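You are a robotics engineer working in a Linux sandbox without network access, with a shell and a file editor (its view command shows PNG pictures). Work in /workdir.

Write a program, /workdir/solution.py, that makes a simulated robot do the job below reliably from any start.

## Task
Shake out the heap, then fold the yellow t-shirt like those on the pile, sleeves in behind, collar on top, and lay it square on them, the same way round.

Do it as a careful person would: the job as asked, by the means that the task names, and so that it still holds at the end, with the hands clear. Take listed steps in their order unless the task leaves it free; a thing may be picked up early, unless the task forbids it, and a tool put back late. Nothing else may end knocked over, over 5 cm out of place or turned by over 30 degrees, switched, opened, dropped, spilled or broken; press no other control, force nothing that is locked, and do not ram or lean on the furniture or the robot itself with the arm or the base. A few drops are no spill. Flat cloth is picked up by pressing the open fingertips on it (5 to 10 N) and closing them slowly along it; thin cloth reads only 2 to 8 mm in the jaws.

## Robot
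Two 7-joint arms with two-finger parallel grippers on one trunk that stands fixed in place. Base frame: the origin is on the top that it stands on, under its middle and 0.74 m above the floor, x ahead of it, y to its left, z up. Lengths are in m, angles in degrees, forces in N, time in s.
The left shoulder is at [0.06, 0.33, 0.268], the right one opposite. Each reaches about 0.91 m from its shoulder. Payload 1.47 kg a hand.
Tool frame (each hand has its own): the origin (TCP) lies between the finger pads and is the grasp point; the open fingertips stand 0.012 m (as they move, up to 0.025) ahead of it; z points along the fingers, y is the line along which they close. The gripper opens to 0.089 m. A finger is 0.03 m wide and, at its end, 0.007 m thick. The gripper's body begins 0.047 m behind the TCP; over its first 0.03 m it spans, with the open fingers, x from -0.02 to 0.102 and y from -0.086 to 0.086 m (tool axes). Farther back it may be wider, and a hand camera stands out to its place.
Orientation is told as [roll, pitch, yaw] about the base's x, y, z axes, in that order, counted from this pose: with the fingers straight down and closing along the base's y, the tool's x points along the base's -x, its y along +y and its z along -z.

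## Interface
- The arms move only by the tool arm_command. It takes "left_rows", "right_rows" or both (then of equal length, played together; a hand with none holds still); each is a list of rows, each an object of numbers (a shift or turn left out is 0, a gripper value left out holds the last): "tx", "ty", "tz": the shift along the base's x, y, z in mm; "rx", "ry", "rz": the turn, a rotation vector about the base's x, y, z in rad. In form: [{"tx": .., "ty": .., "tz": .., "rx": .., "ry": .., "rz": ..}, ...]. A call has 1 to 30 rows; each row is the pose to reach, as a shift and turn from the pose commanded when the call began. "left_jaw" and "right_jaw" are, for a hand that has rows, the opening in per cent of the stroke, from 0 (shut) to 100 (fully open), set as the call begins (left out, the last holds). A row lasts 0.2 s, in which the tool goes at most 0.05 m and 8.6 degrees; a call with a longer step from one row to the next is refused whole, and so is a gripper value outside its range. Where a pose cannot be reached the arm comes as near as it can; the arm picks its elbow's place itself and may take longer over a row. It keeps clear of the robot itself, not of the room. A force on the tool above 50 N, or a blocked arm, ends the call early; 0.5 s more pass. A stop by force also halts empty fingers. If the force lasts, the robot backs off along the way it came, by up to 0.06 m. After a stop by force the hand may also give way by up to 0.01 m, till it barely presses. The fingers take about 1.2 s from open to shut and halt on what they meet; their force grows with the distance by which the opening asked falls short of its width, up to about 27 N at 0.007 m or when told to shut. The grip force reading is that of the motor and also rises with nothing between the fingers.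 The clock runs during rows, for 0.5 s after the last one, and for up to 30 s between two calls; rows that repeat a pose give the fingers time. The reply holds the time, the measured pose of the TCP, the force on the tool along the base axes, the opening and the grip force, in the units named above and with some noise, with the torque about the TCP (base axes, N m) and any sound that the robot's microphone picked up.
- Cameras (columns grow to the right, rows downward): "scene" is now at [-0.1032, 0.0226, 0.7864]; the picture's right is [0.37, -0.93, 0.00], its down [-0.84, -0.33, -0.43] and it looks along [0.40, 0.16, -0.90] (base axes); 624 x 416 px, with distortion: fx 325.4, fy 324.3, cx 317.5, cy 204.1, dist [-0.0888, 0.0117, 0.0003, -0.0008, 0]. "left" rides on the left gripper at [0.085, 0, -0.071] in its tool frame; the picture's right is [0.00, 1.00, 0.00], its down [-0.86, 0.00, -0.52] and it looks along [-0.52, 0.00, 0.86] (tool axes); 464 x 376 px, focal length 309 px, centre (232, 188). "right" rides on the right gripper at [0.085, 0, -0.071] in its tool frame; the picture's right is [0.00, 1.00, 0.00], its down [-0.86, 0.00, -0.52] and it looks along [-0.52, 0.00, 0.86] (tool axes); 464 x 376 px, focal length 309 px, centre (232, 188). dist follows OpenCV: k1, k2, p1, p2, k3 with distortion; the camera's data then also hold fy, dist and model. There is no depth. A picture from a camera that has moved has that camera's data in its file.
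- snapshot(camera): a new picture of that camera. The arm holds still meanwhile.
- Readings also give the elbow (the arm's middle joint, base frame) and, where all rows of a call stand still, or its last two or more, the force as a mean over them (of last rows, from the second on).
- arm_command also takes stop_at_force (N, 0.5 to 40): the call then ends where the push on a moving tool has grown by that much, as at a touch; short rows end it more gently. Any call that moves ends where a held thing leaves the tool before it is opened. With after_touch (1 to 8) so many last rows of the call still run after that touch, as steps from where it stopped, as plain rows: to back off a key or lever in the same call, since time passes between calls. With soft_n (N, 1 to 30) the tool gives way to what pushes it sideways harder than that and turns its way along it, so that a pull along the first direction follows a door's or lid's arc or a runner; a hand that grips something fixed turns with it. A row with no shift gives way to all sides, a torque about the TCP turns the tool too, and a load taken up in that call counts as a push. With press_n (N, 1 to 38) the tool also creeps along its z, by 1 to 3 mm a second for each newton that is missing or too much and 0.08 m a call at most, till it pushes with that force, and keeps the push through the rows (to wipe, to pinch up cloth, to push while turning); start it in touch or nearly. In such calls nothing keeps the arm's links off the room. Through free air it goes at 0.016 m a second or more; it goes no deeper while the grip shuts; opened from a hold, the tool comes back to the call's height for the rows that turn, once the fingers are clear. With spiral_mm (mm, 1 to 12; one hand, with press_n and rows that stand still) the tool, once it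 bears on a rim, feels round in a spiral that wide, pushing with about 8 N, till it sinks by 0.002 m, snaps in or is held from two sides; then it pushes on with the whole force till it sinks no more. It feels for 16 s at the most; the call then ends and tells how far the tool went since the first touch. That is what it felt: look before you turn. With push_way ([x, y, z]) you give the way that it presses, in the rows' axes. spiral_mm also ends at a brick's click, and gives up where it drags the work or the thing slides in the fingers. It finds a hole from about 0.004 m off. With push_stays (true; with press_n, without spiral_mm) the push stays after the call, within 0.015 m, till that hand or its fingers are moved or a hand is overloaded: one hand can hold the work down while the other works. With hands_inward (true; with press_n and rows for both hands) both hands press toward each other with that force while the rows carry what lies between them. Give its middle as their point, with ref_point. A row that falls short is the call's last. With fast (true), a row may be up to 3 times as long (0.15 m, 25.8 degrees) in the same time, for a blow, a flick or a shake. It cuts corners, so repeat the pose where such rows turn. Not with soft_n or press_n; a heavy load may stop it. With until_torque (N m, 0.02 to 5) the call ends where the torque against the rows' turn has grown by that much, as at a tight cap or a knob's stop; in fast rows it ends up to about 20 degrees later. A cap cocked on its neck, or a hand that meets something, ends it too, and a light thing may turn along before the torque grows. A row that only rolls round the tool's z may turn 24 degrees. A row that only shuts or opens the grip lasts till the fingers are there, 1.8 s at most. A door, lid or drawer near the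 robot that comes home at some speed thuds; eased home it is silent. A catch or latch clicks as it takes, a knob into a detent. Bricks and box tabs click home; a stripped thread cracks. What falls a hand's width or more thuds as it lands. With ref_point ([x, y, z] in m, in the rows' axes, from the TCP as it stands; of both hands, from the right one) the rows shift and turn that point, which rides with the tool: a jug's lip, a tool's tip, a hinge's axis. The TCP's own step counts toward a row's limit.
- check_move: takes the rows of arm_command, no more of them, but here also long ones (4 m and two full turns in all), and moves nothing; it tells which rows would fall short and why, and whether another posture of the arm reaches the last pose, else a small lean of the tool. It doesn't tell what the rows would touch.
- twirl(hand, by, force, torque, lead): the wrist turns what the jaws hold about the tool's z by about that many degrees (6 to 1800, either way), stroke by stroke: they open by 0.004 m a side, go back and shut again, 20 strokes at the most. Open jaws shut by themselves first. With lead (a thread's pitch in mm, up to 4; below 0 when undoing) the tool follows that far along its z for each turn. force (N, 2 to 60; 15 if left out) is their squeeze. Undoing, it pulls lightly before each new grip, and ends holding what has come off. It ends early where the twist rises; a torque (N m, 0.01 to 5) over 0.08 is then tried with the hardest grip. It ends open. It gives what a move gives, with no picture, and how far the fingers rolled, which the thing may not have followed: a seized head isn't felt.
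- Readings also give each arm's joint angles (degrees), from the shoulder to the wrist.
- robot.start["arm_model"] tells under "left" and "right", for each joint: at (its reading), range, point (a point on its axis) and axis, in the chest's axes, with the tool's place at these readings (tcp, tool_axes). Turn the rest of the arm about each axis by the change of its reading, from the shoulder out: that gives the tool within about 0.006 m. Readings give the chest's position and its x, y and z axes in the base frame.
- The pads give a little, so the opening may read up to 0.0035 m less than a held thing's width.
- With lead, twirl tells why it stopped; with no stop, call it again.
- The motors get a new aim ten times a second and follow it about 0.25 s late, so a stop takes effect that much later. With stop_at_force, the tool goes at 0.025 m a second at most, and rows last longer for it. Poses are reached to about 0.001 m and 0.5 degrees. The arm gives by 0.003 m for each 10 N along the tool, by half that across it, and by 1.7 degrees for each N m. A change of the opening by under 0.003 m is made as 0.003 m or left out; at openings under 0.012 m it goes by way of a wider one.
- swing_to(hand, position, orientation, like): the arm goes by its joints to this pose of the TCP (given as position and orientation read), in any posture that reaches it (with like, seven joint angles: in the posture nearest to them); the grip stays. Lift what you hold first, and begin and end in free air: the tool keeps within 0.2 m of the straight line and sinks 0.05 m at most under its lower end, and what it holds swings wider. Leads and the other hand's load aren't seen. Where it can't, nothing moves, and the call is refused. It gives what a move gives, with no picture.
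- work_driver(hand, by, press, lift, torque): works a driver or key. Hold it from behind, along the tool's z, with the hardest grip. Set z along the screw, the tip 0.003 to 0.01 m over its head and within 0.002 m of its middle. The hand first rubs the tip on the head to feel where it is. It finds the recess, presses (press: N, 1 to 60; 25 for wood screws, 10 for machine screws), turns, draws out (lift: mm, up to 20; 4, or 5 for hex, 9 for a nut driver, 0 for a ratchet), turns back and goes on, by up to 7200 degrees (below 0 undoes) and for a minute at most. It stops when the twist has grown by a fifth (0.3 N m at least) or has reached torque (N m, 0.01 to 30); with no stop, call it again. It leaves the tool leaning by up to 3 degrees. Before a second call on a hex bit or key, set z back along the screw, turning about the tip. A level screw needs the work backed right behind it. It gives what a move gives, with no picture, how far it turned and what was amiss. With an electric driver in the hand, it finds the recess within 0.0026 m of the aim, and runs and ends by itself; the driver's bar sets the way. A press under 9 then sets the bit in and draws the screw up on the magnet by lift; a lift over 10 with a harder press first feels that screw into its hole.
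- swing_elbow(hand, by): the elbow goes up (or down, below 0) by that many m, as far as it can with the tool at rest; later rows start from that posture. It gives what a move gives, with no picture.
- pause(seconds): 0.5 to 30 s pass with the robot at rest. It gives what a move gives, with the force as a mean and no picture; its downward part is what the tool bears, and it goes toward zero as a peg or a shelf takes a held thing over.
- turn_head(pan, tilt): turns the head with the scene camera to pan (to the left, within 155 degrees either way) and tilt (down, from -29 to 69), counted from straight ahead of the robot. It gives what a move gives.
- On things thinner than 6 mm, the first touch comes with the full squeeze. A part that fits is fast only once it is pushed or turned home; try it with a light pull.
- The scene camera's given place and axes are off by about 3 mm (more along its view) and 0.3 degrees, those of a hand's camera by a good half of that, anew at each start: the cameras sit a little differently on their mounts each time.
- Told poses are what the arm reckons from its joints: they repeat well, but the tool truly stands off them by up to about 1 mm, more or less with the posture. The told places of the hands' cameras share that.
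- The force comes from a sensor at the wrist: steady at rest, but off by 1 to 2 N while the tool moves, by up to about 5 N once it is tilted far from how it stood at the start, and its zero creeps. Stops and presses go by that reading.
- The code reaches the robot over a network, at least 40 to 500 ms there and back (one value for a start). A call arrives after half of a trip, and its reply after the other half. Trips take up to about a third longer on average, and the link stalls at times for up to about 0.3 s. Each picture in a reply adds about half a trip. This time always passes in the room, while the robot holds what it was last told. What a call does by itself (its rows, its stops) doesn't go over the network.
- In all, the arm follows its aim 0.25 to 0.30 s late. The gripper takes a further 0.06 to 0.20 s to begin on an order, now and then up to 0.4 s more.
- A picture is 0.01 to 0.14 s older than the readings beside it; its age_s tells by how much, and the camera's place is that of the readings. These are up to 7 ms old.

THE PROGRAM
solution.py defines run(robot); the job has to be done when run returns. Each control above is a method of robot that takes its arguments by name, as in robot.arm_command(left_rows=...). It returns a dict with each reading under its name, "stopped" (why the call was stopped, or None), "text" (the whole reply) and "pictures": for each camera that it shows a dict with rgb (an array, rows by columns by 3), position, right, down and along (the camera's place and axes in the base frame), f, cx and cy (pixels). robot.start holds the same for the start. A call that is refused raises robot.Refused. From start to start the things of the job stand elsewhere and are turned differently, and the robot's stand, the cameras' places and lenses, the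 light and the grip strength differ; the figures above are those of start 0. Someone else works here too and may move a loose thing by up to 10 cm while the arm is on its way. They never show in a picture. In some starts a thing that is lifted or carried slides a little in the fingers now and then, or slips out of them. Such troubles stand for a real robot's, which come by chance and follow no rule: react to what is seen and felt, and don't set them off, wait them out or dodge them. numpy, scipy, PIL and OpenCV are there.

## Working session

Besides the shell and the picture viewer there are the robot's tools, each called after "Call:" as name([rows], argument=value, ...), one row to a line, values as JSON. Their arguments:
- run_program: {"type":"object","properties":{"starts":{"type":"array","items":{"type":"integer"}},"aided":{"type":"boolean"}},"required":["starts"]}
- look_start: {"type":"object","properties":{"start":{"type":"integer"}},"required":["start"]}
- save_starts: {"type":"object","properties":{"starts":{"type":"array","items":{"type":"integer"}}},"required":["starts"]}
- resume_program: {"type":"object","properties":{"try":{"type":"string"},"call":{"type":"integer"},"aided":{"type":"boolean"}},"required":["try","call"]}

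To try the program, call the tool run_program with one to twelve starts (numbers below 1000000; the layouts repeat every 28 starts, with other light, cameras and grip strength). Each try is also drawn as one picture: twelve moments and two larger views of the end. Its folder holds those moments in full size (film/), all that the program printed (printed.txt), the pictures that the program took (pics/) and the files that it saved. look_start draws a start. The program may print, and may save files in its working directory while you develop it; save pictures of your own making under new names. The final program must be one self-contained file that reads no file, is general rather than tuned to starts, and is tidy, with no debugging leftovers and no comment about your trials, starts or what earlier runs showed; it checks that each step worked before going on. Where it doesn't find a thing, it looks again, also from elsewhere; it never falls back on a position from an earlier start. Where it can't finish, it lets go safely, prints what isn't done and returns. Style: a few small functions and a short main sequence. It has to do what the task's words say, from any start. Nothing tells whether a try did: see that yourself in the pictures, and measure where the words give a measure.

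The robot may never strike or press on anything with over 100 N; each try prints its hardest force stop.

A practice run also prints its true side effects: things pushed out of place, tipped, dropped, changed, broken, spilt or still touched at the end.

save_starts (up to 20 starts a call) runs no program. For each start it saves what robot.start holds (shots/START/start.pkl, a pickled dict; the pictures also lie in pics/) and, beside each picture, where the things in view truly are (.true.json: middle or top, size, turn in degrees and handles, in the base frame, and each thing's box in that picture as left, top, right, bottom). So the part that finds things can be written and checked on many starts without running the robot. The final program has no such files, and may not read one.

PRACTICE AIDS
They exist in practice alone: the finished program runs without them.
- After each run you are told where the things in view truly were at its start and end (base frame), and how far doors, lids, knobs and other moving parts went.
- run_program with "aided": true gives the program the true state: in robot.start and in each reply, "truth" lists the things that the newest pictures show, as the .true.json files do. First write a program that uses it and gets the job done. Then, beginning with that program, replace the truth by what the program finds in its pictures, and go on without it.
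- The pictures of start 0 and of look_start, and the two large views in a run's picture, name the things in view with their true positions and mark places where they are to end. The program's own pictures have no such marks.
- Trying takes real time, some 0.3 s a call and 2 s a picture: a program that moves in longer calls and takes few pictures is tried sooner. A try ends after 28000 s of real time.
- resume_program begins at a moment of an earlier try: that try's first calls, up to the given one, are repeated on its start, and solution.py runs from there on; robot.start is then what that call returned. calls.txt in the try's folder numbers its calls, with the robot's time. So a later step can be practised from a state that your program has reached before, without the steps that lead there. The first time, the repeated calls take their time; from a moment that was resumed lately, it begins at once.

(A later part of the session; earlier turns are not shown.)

View /workdir/tmp/a.png

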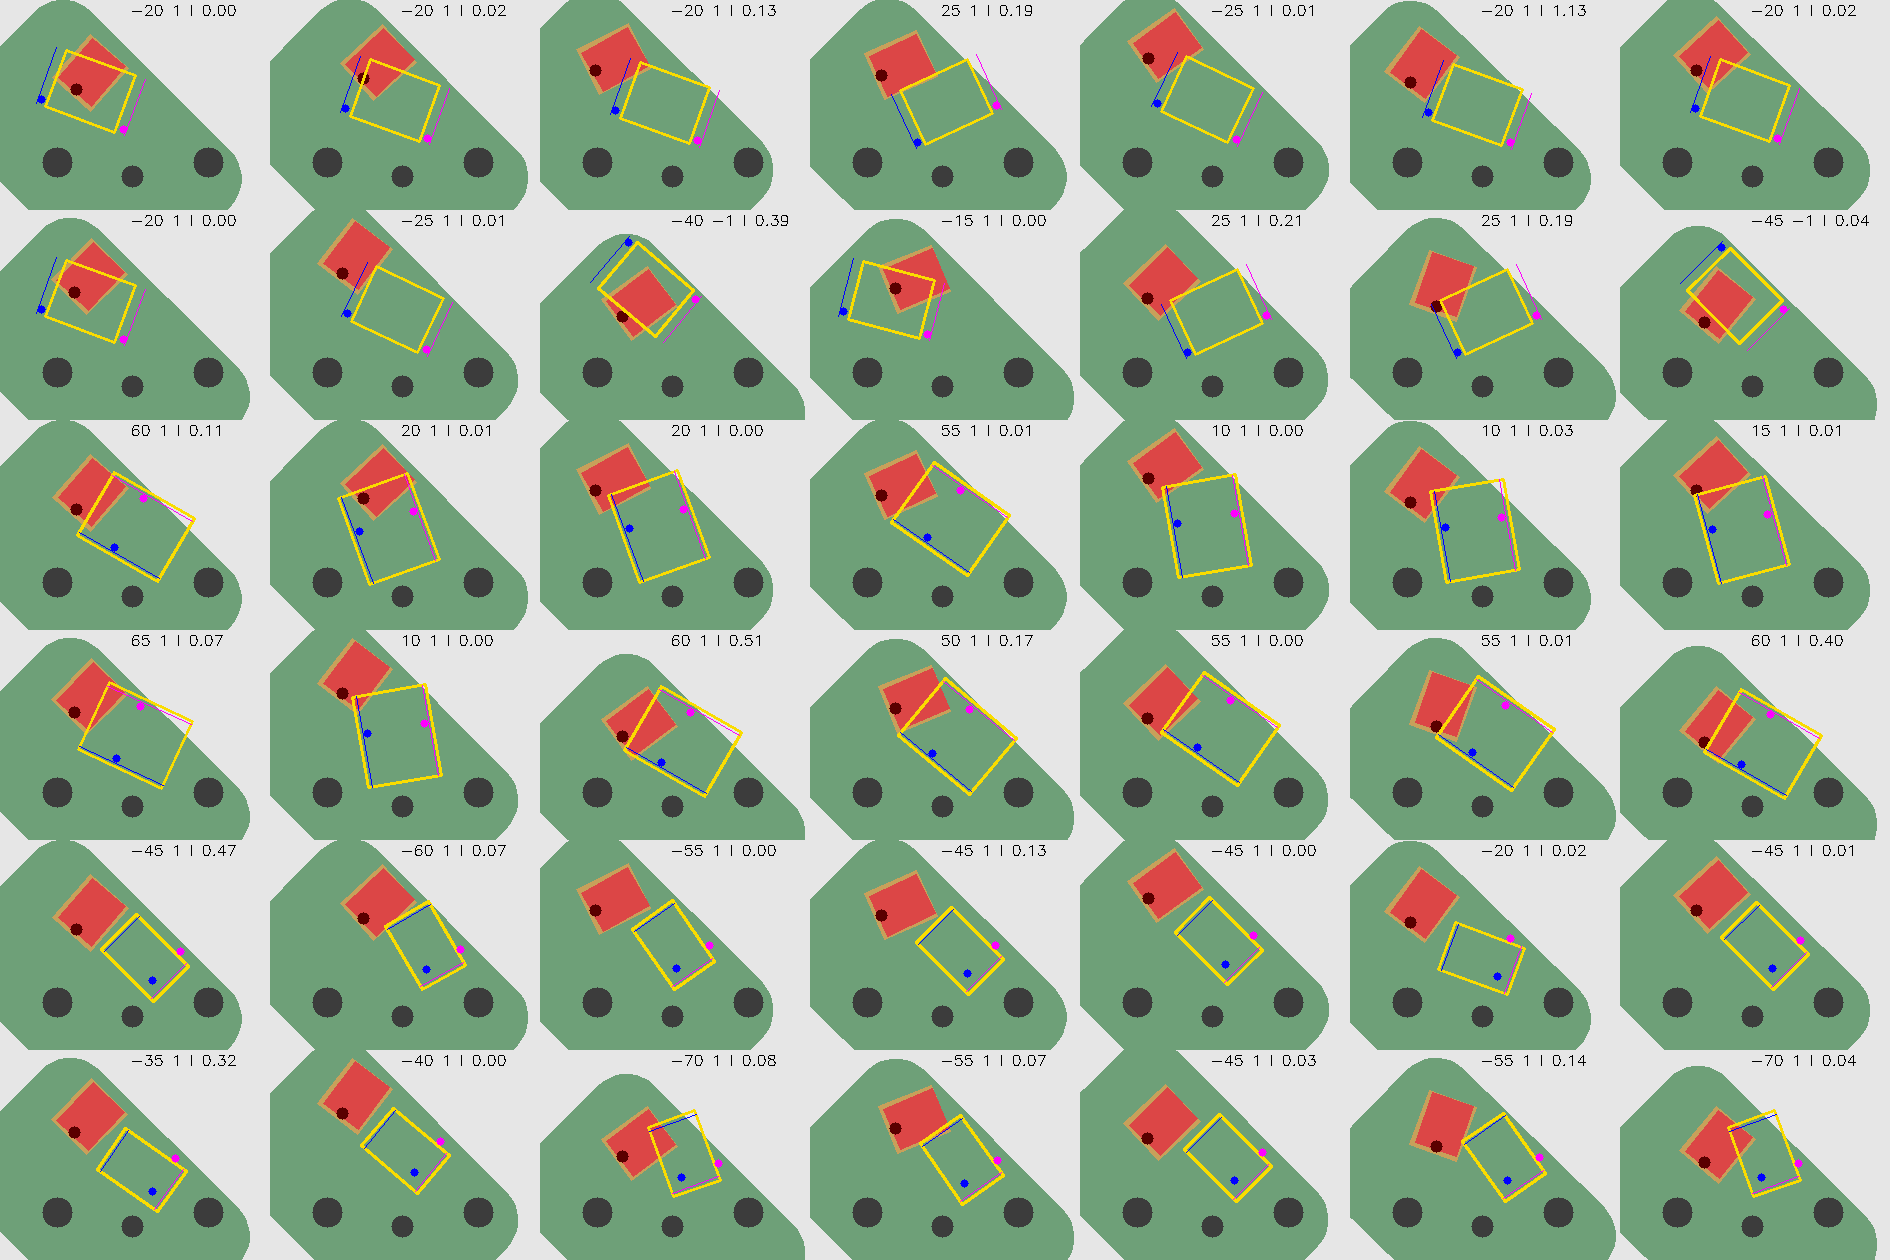

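```bash
cd /workdir && wc -l src/*.py && cat src/a_base.py src/b_arms.py
```

```text
  112 src/a_base.py
  172 src/b_arms.py
  211 src/c_see.py
  370 src/d_steps.py
    9 src/devrun.py
   44 src/e_main.py
   42 src/exp.py
   73 src/harness.py
   16 src/res.py
 1049 total
"""Shake out a t-shirt, fold it like those on the pile and lay it square on them.

Every step is one two-handed hold: pinch the cloth at two spots, let it hang, lay it down.
Held by its corners the shirt is spread face up; held across its middle it falls in half;
held along one side crease that side drops behind, and the other side is turned under as the
shirt is laid on the pile.

Lengths are in m and angles in degrees. A pose on the table is (x, y, angle); points given
in a pose's frame are (along, across). A chart is an array over GRID, seen from above.
"""
from collections import namedtuple
from contextlib import suppress
from itertools import combinations, product

import cv2
import numpy as np
from scipy.spatial.transform import Rotation

HANDS = ("left", "right")
SIDE = {"left": 1, "right": -1}
SHOULDER = {hand: np.array([0.06, 0.33 * SIDE[hand], 0.268]) for hand in HANDS}
TIP = 0.024                     # fingertips ahead of the TCP
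CAMERA = np.array([0.085, 0, -0.071 - TIP])     # hand camera from the fingertips, tool axes
CAMERA_TILT = 31
HOVER = 0.16                    # fingertip height that clears everything on the table
HOLDS = 16                      # the most that the job may take
STAGE = np.array([0.33, 0.0])   # where the shirt is shaken
HIGH = 0.5                      # fingertip height at which the shirt hangs clear of the pile

LENGTH, WIDTH, AREA = 0.44, 0.32, 0.148         # the shirt, spread flat
PILE_LENGTH, PILE_WIDTH, PILE_TOP = 0.229, 0.189, 0.05
SEAM_TO_FOLD = 0.16             # from the bottom of the collar's seam to the fold across
CREASE = 0.091                  # from the shirt's middle to a side crease

CELL = 0.002
XS, YS = np.arange(-0.2, 0.95, CELL), np.arange(-0.65, 0.75, CELL)
GRID = np.stack(np.meshgrid(XS, YS, indexing="ij"), axis=-1)


class Setback(Exception):
    """A step did not work."""


# ---------------------------------------------------------------- geometry

def unit(angle):
    return np.array([np.cos(np.radians(angle)), np.sin(np.radians(angle))])


def azimuth(vector):
    return float(np.degrees(np.arctan2(vector[1], vector[0])))


def wrap(angle):
    return (angle + 180) % 360 - 180


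def length(vectors):
    return np.linalg.norm(vectors, axis=-1)


def axes(angle):
    return np.array([unit(angle), unit(angle + 90)])


def place(pose, points):
    """From the pose's frame to the base frame."""
    return np.asarray(points) @ axes(pose[2]) + pose[:2]


def local(pose, points):
    """From the base frame to the pose's frame."""
    return (np.asarray(points) - pose[:2]) @ axes(pose[2]).T


def lattice(along, across):
    return np.stack(np.meshgrid(along, across, indexing="ij"), axis=-1)


def at(chart, points):
    """The chart's values at these points."""
    cells = np.rint((np.asarray(points) - GRID[0, 0]) / CELL).astype(int)
    return chart[np.clip(cells[..., 0], 0, len(XS) - 1), np.clip(cells[..., 1], 0, len(YS) - 1)]


def blur(chart, sigma):
    return cv2.GaussianBlur(chart.astype(np.float32), (0, 0), sigma / CELL)


def depth_inside(mask):
    """Distance from the mask's border, negative outside."""
    inner, outer = (cv2.distanceTransform(m.astype(np.uint8), cv2.DIST_L2, 5) for m in (mask, ~mask))
    return (inner - outer) * CELL


def lack(value, wanted, scale):
    """A cost that grows as the value falls short of the wanted one."""
    return (np.maximum(wanted - value, 0) / scale) ** 2


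def cheapest_pose(terms, centre, radius, step, angles, angle_cost=lambda angle: 0):
    """The pose with the least cost, and that cost; each term is (chart, points), taken as a mean."""
    shifts = np.arange(-radius, radius + step / 2, step)
    origins = lattice(shifts, shifts).reshape(-1, 1, 2) + centre
    best, least = None, np.inf
    for angle in angles:
        cost = angle_cost(angle) + sum(at(chart, origins + np.reshape(points, (-1, 2)) @ axes(angle)).mean(axis=1)
                                       for chart, points in terms)
        if cost.min() < least:
            best, least = np.array([*origins[cost.argmin(), 0], angle]), float(cost.min())
    return best, least


# ---------------------------------------------------------------- moving

def wrist_span(hand, tip, lean):
    """How far from the shoulder the wrist has to be for this fingertip place and lean."""
    tilt = np.radians(length(lean))
    pointing = np.array([*unit(azimuth(lean)) * np.sin(tilt), -np.cos(tilt)])
    arm = tip - (TIP + 0.247) * pointing - SHOULDER[hand]
    along = arm @ pointing
    return np.hypot(along, length(arm - along * pointing) - 0.076)


def reachable_lean(hand, tip, lean):
    """The wished lean, changed as far as a very near or very far place demands."""
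    radial = (tip - SHOULDER[hand])[:2]
    outward = radial / length(radial)
    most_outward = np.interp(length(radial), (0.1, 0.23, 0.3, 0.4), (-39, 0, 35, 90))
    lean = lean - outward * max(0, lean @ outward - most_outward)
    for share in np.linspace(0, 1, 101):
        changed = lean + (85 * outward - lean) * share
        if wrist_span(hand, tip, changed) <= 0.615:
            break
    return changed


def lean_rotation(lean):
    return Rotation.from_rotvec([lean[1], -lean[0], 0], degrees=True)


def tool_rotation(turn, lean):
    return lean_rotation(lean) * Rotation.from_euler("xz", [180, turn], degrees=True)


def tool_pose(hand, way):
    rotation = tool_rotation(way[3], reachable_lean(hand, way[:3], way[4:]))
    return way[:3] - rotation.apply([0, 0, TIP]), rotation


def wrist_turn(hand, point, turn):
    """How far the camera's side is turned from pointing away from the arm's foot."""
    return wrap(turn - azimuth(point[:2] - SHOULDER[hand][:2]))


class Arms:
    """Moves the hands along way points: fingertip x, y, z, the side that the hand's camera
    is on (an azimuth), and the lean of the fingers toward x and y."""

    TOLD_ZERO = Rotation.from_euler("y", 180, degrees=True)

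    def __init__(self, robot):
        self.robot, self.reading, self.pose, self.way = robot, robot.start, {}, {}
        self.sync(HANDS)

    def sync(self, hands):
        """Go on from where the hands truly are."""
        for hand in hands:
            position = np.array(self.reading[hand + "_position"], float)
            rotation = Rotation.from_euler("xyz", self.reading[hand + "_orientation"], degrees=True) * self.TOLD_ZERO
            pointing = rotation.apply([0, 0, 1])
            lean = unit(azimuth(pointing)) * np.degrees(np.arccos(np.clip(-pointing[2], -1, 1)))
            turn = azimuth((lean_rotation(lean).inv() * rotation).apply([1, 0, 0]))
            self.pose[hand] = position, rotation
            self.way[hand] = np.array([*position + TIP * pointing, turn, *lean])

    def holds(self, hand):
        return 0.001 < self.reading[hand + "_finger_gap"] < 0.03

    def pair(self):
        """The middle between the fingertips, the azimuth from right to left, and their distance."""
        left, right = (self.way[hand][:3] for hand in HANDS)
        return (left + right) / 2, 90 + wrap(azimuth(left - right) - 90), length((left - right)[:2])

    def rows(self, hand, ways):
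        position, rotation = self.pose[hand]
        poses = [tool_pose(hand, np.array(way, float)) for way in ways]
        steps = [[*(p - position) * 1000, *(r * rotation.inv()).as_rotvec()] for p, r in poses]
        return [dict(zip(("tx", "ty", "tz", "rx", "ry", "rz"), map(float, step))) for step in steps]

    def can_reach(self, hand, way):
        return "fall short" not in self.robot.check_move(**{hand + "_rows": self.rows(hand, [way])})["text"]

    def play(self, ways, jaw=None, **options):
        """One row for each way point."""
        for first in range(0, len(next(iter(ways.values()))), 30):
            call = dict(options)
            for hand, points in ways.items():
                call[hand + "_rows"] = self.rows(hand, points[first:first + 30])
                if jaw is not None:
                    call[hand + "_jaw"] = jaw
                self.way[hand] = np.array(points[first:first + 30][-1])
                self.pose[hand] = tool_pose(hand, self.way[hand])
            with suppress(self.robot.Refused):
                self.reading = self.robot.arm_command(**call)
            missed = max(length(self.reading[hand + "_position"] - self.pose[hand][0]) for hand in ways)
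            if missed > 0.003 or self.reading["stopped"]:
                self.sync(ways)
            if "press_n" in options or ("stop_at_force" in options and self.reading["stopped"]):
                return
            if missed > 0.025 or self.reading["stopped"]:
                raise Setback("a move of the arms fell short")

    def move(self, paths, step=0.042, **options):
        """Straight from way point to way point, the hands in step; what a point leaves out is kept."""
        rows, last = {hand: [] for hand in paths}, {hand: self.way[hand] for hand in paths}
        shares = np.linspace(0, 1, 31)
        for points in zip(*(np.atleast_2d(path) for path in paths.values())):
            goal = {hand: np.array([*point, *last[hand][len(point):]]) for hand, point in zip(paths, points)}
            effort = np.full(30, 1e-6)
            for hand in paths:
                poses = [tool_pose(hand, last[hand] + (goal[hand] - last[hand]) * share) for share in shares]
                effort = np.maximum(effort, [max(length(p - q) / step, np.degrees((r * s.inv()).magnitude()) / 6.5)
                                             for (p, r), (q, s) in zip(poses, poses[1:])])
            total = np.r_[0, np.cumsum(effort)]
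            for share in np.interp(np.linspace(0, total[-1], int(np.ceil(total[-1])) + 1)[1:], total, shares):
                for hand in paths:
                    rows[hand].append(last[hand] + (goal[hand] - last[hand]) * share)
            last = goal
        self.play(rows, **options)

    def shift(self, hands, by, **options):
        self.move({hand: self.way[hand][:3] + by for hand in hands}, **options)

    def stay(self, hands, rows, **options):
        self.play({hand: [self.way[hand]] * rows for hand in hands}, **options)

    def carry(self, path, **options):
        """Both hands as a pair through (x, y, z, azimuth of their line, span, rise toward the left hand);
        they lean where that keeps the wrists apart."""
        middle, start_line, span = self.pair()
        paths, last = {hand: [] for hand in HANDS}, np.array([*middle, start_line, span, 0])
        for goal in path:
            goal = np.array([*goal, *last[len(goal):]])
            for x, y, z, line, span, rise in np.linspace(last, goal, int(abs(goal[3] - last[3]) / 15) + 2)[1:]:
                leftward = unit(azimuth((x, y)) + 90)
                apart = max(0.185 - span, 0) * unit(line) + max(0.05 - span * unit(line) @ leftward, 0) * leftward
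                for hand, side in SIDE.items():
                    tip = np.array([x, y, z]) + side * np.array([*span * unit(line), rise]) / 2
                    paths[hand].append([*tip, self.way[hand][3] + line - start_line, *-side * 130 * apart])
            last = goal
        self.move(paths, **options)

    def swing(self, hand, way):
        """Take an empty hand through free air to the way point, elbow up; False if there is no way."""
        position, rotation = tool_pose(hand, np.array(way, float))
        bearing = azimuth(position - SHOULDER[hand])
        like = [-SIDE[hand] * bearing, 0, 0, 100, 0, 80, SIDE[hand] * wrist_turn(hand, position, way[3])]
        orientation = (rotation * self.TOLD_ZERO).as_euler("xyz", degrees=True)
        try:
            self.reading = self.robot.swing_to(hand=hand, position=position.tolist(),
                                               orientation=orientation.tolist(), like=list(map(float, like)))
        except self.robot.Refused:
            return False
        self.sync([hand])
        return length(self.pose[hand][0] - position) < 0.01

    def raise_elbows(self):
        """Near its own foot an arm lets its elbow sink sideways; bring it back up."""
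        for hand in HANDS:
            if abs(self.reading[hand + "_joint angles"][2]) > 25:
                with suppress(self.robot.Refused):
                    self.reading = self.robot.swing_elbow(hand=hand, by=0.2)

    def park(self, hands=HANDS):
        """Out of the scene camera's view of the table, with open fingers."""
        for hand in [*hands, hands[0]]:
            rest = np.array([0.18, 0.68 * SIDE[hand], 0.3])
            if length(self.way[hand][:3] - rest) > 0.02:
                self.swing(hand, [*rest, 70 * SIDE[hand], 0, 0])

    def picture(self, camera):
        return self.robot.snapshot(camera=camera)["pictures"][camera]
```

```bash
cd /workdir && cat src/c_see.py
```

```text
# ---------------------------------------------------------------- seeing

def mirrored(*half):
    """A line that is symmetric about its frame's first axis, from one half of its corners."""
    return np.array([*half, *[(along, -across) for along, across in reversed(half) if across]])


PILE_OUTLINE = [mirrored((-0.106, 0), (-0.106, 0.08), (-0.09, 0.087), (0.088, 0.09), (0.111, 0.05), (0.102, 0.02))]
HEM_OUTLINE = [mirrored((0.1, -0.155), (0, -0.155))]
FLAT_OUTLINE = [mirrored((0.17, 0.132), (0.22, 0.052), (0.207, 0)), mirrored((0, -0.154), (-0.21, -0.154))]
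HALF_OUTLINE = [mirrored((0.04, -0.16), (0, -0.16)), mirrored((0.232, 0.053), (0.219, 0))]

Shirt = namedtuple("Shirt", "mask view picture")


def from_above(picture, heights):
    """The picture's colours on a surface of these heights, as a chart; black where it doesn't show it."""
    rays = np.dstack([GRID, np.broadcast_to(heights, GRID.shape[:2])]) - picture["position"]
    ahead = np.maximum(rays @ picture["along"], 1e-3)
    x, y = rays @ picture["right"] / ahead, rays @ picture["down"] / ahead
    k1, k2, p1, p2, k3 = picture.get("dist", np.zeros(5))
    r = np.minimum(x * x + y * y, 3)
    radial = 1 + k1 * r + k2 * r ** 2 + k3 * r ** 3
    column = picture["cx"] + picture["f"] * (x * radial + 2 * p1 * x * y + p2 * (r + 2 * x * x))
    row = picture["cy"] + picture.get("fy", picture["f"]) * (y * radial + p1 * (r + 2 * y * y) + 2 * p2 * x * y)
    return cv2.remap(picture["rgb"].astype(np.float32), column.astype(np.float32), row.astype(np.float32),
                     cv2.INTER_LINEAR)


def tidy(mask):
    """Without specks, thin strips and cracks."""
    mask = mask.astype(np.uint8)
    for operation, size in ((cv2.MORPH_OPEN, 7), (cv2.MORPH_CLOSE, 7)):
        mask = cv2.morphologyEx(mask, operation, cv2.getStructuringElement(cv2.MORPH_ELLIPSE, (size, size)))
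    return mask > 0


def contour_of(mask):
    """The outer border of the mask's largest piece, as cells."""
    contours = cv2.findContours(mask.astype(np.uint8), cv2.RETR_EXTERNAL, cv2.CHAIN_APPROX_NONE)[0]
    return max(contours, key=cv2.contourArea) if contours else np.zeros((1, 1, 2), np.int32)


def filled(contour):
    return cv2.fillPoly(np.zeros(GRID.shape[:2], np.uint8), [contour], 1) > 0


def centre_of(mask):
    return GRID[mask].mean(axis=0)


def area_of(mask):
    return mask.sum() * CELL ** 2


def extent(mask, pose, axis, middle, half_width):
    """From where to where the mask reaches along one axis of the pose, within a band of the other."""
    points = local(pose, GRID[mask])
    band = points[np.abs(points[:, 1 - axis] - middle) < half_width, axis]
    return np.array([band.min(), band.max()] if len(band) else [0.0, 0.0])


def is_green(view):
    red, green, blue = np.moveaxis(view, -1, 0)
    return tidy((green > 1.12 * red) & (green > 1.05 * blue) & (green > 30))


def is_red(view):
    red, green, blue = np.moveaxis(view, -1, 0)
    return tidy((green < 0.6 * red) & (green - blue < 0.3 * (red - blue)) & (blue < 0.65 * red) & (red > 60))


def is_yellow(view, site):
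    """The shirt's colour. The board under the pile is redder than the cloth, and paler at the same brightness."""
    red, green, blue = (blur(channel, 0.0015) + 1 for channel in np.moveaxis(view, -1, 0))
    hue = (green - blue) / np.maximum(red - blue, 1)
    rough = (site.from_edge > -0.02) & (blue < 0.68 * red) & (hue > 0.55) & (hue < 1.05) & (red > 30)
    core = depth_inside(rough) > 0.015
    if not core.any():
        return core
    vivid = red / np.median(red[core]) - 1.8 * (blue / red - np.median((blue / red)[core]))
    like_cloth = (hue > np.percentile(hue[core], 30) - 0.055) & (vivid > 0.56)
    sure = tidy(rough & (like_cloth | (np.abs(site.from_pile) > 0.032)))
    return tidy(sure | rough & (depth_inside(depth_inside(sure) > -0.025) > 0.025))


def is_hidden(view):
    """Outside the picture or behind the black fingers."""
    return depth_inside(tidy(view.max(axis=-1) < 42)) > -0.006


def fit_outline(mask, lines, radius, known=True):
    """The pose at which the mask's border best follows the lines (drawn clockwise), and the share that does."""
    inner, outer = [], []
    for line in lines:
        for start, end in zip(line, line[1:]):
            inward = unit(azimuth(end - start) - 90)
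            for point in np.linspace(start, end, int(length(end - start) / 0.015) + 3)[1:-1]:
                inner += [point + inward * gap for gap in (0.004, 0.012, 0.025)]
                outer += [point - inward * gap for gap in (0.004, 0.012, 0.025)]
    chart = blur(np.where(known, mask - 0.5, 0), 0.003)
    terms = [(-chart, inner), (chart, outer)]
    pose, _ = cheapest_pose(terms, centre_of(mask), radius, 0.008, np.arange(0, 360, 5))
    pose, cost = cheapest_pose(terms, pose[:2], 0.008, 0.001, pose[2] + np.arange(-4, 4.1, 0.5))
    return pose, -cost


def find_seam(view, mask, pose, along):
    """The bottom of the dark seam round the front of the neck, near this point of the pose, and how clear it is."""
    brightness = np.log(view.sum(axis=-1) + 10)
    dark = np.clip((blur(brightness, 0.005) - blur(brightness, 0.0012)) / 0.03, -1, 1) * (depth_inside(mask) > 0.005)
    turns = np.radians(np.linspace(-70, 70, 29))
    seam, cost = min((cheapest_pose([(-dark, np.c_[depth * (1 - np.cos(turns)), width * np.sin(turns)])],
                                    place(pose, (along, 0)), 0.036, 0.0015, pose[2] + np.arange(-16, 17, 4))
                      for depth, width in ((0.063, 0.057), (0.052, 0.06), (0.07, 0.05))), key=lambda fit: fit[1])
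    return local(pose, seam[:2]), -cost


def close_picture(arms, spot, height):
    """A hand camera's picture from straight above the spot, or None if no hand gets there."""
    for hand in sorted(HANDS, key=lambda hand: abs(length(spot - SHOULDER[hand][:2]) - 0.45)):
        for turn in azimuth(spot - SHOULDER[hand][:2]) + np.array([0, -40, 40]):
            lean = unit(turn) * CAMERA_TILT
            tip = np.array([*spot - unit(turn) * 0.07 * height, height]) - tool_rotation(turn, lean).apply(CAMERA)
            if length(reachable_lean(hand, tip, lean) - lean) < 8 and arms.swing(hand, [*tip, turn, *lean]):
                if arms.reading[hand + "_finger_gap"] < 0.085:
                    arms.stay([hand], 1, jaw=100)
                picture = arms.picture(hand)
                arms.park([hand])
                return picture
    return None


class Site:
    """The table and the pile, and what it costs to lay cloth, hold a hand or pinch at each place."""

    def __init__(self, arms):
        self.arms = arms
        arms.park()
        for pan, tilt in ((10, 64), (35, 55), (-25, 55)):
            arms.robot.turn_head(pan=pan, tilt=tilt)
            scene = arms.picture("scene")
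            self.table = filled(cv2.convexHull(contour_of(is_green(from_above(scene, 0)))))
            self.pile = self.pile_in(scene)
            if self.pile is not None:
                self.measure_pile()
                return
        raise Setback("the pile was not found")

    def pile_in(self, picture):
        """The pose of the pile's top shirt, pointing to its collar, if the picture shows it."""
        view = from_above(picture, PILE_TOP - 0.005)
        red = filled(contour_of(is_red(view) & self.table))
        if area_of(red) < 0.03:
            return None
        pose, match = fit_outline(red, PILE_OUTLINE, 0.024)
        turned = np.array([*place(pose, (0.005, 0)), pose[2] + 180])
        return max(pose, turned, key=lambda pose: find_seam(view, red, pose, 0.045)[1]) if match > 0.7 else None

    def measure_pile(self):
        """Fix the pile's pose from a close picture."""
        picture = close_picture(self.arms, self.pile[:2], 0.42)
        exact = self.pile_in(picture) if picture else None
        if exact is not None:
            self.pile = exact
        self.draw_charts()

    def draw_charts(self):
        on_pile = (np.abs(local(self.pile, GRID)) < (PILE_LENGTH / 2, PILE_WIDTH / 2)).all(axis=-1)
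        self.from_pile, self.from_edge = -depth_inside(on_pile), depth_inside(self.table)
        self.drape = PILE_TOP * np.clip(1 - self.from_pile / 0.04, 0, 1)
        self.floor = 0.01 + (PILE_TOP + 0.01) * np.clip(1 - (self.from_pile - 0.035) / 0.03, 0, 1)
        from_post = length(GRID - (0.01, 0))
        from_foot = {hand: length(GRID - SHOULDER[hand][:2]) for hand in HANDS}
        on_robot = (from_post < 0.075) | (np.minimum(*from_foot.values()) < 0.085)
        overhang = 1.5 * ~self.table + lack(self.from_edge, 0, 0.06)
        self.cloth_cost = blur(overhang + 2.0 * (self.from_pile < 0.02) + 8.0 * on_robot, 0.01)
        ground = np.minimum(lack(self.from_pile, 0.1, 0.04), 4) + np.minimum(lack(self.from_edge, 0.05, 0.028), 6)
        self.hand_cost, self.pinch_cost = {}, {}
        for hand, other in zip(HANDS, reversed(HANDS)):
            far = lack(-from_foot[hand], -0.55, 0.3)
            self.hand_cost[hand] = (lack(from_foot[hand], 0.2, 0.05) + lack(from_foot[other], 0.23, 0.05)
                                    + lack(from_post, 0.16, 0.05) + lack(GRID[..., 0], 0.08, 0.05) + far)
            self.pinch_cost[hand] = (lack(from_foot[hand], 0.25, 0.04) + lack(from_foot[other], 0.28, 0.06)
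                                     + lack(from_post, 0.18, 0.05) + 2 * far + ground)

    def look(self):
        """The shirt as it lies now. Also follows the pile, should it have been moved."""
        self.arms.park()
        picture = self.arms.picture("scene")
        pile = self.pile_in(picture)
        if pile is not None and length(pile[:2] - self.pile[:2]) > 0.025:
            self.pile = pile
            self.measure_pile()
        view = from_above(picture, self.drape + 0.005)
        self.bare = depth_inside(is_green(from_above(picture, 0))) > 0.006
        mask = filled(contour_of(is_yellow(view, self)))
        if area_of(mask) < 0.005:
            raise Setback("the shirt is not to be seen on the table")
        close = close_picture(self.arms, centre_of(mask), 0.45 if area_of(mask) < 0.06 else 0.54)
        if close:
            picture, view = close, from_above(close, self.drape + 0.005)
            mask = filled(contour_of(tidy(is_yellow(view, self) | is_hidden(view) & mask)))
        return Shirt(mask, view, picture)

    def check_unmoved(self):
        """No cloth may lie where the last look showed the bare table."""
        view = from_above(self.arms.picture("scene"), 0)
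        if area_of((is_yellow(view, self) | is_red(view)) & self.bare) > 0.001:
            raise Setback("something was moved")
```

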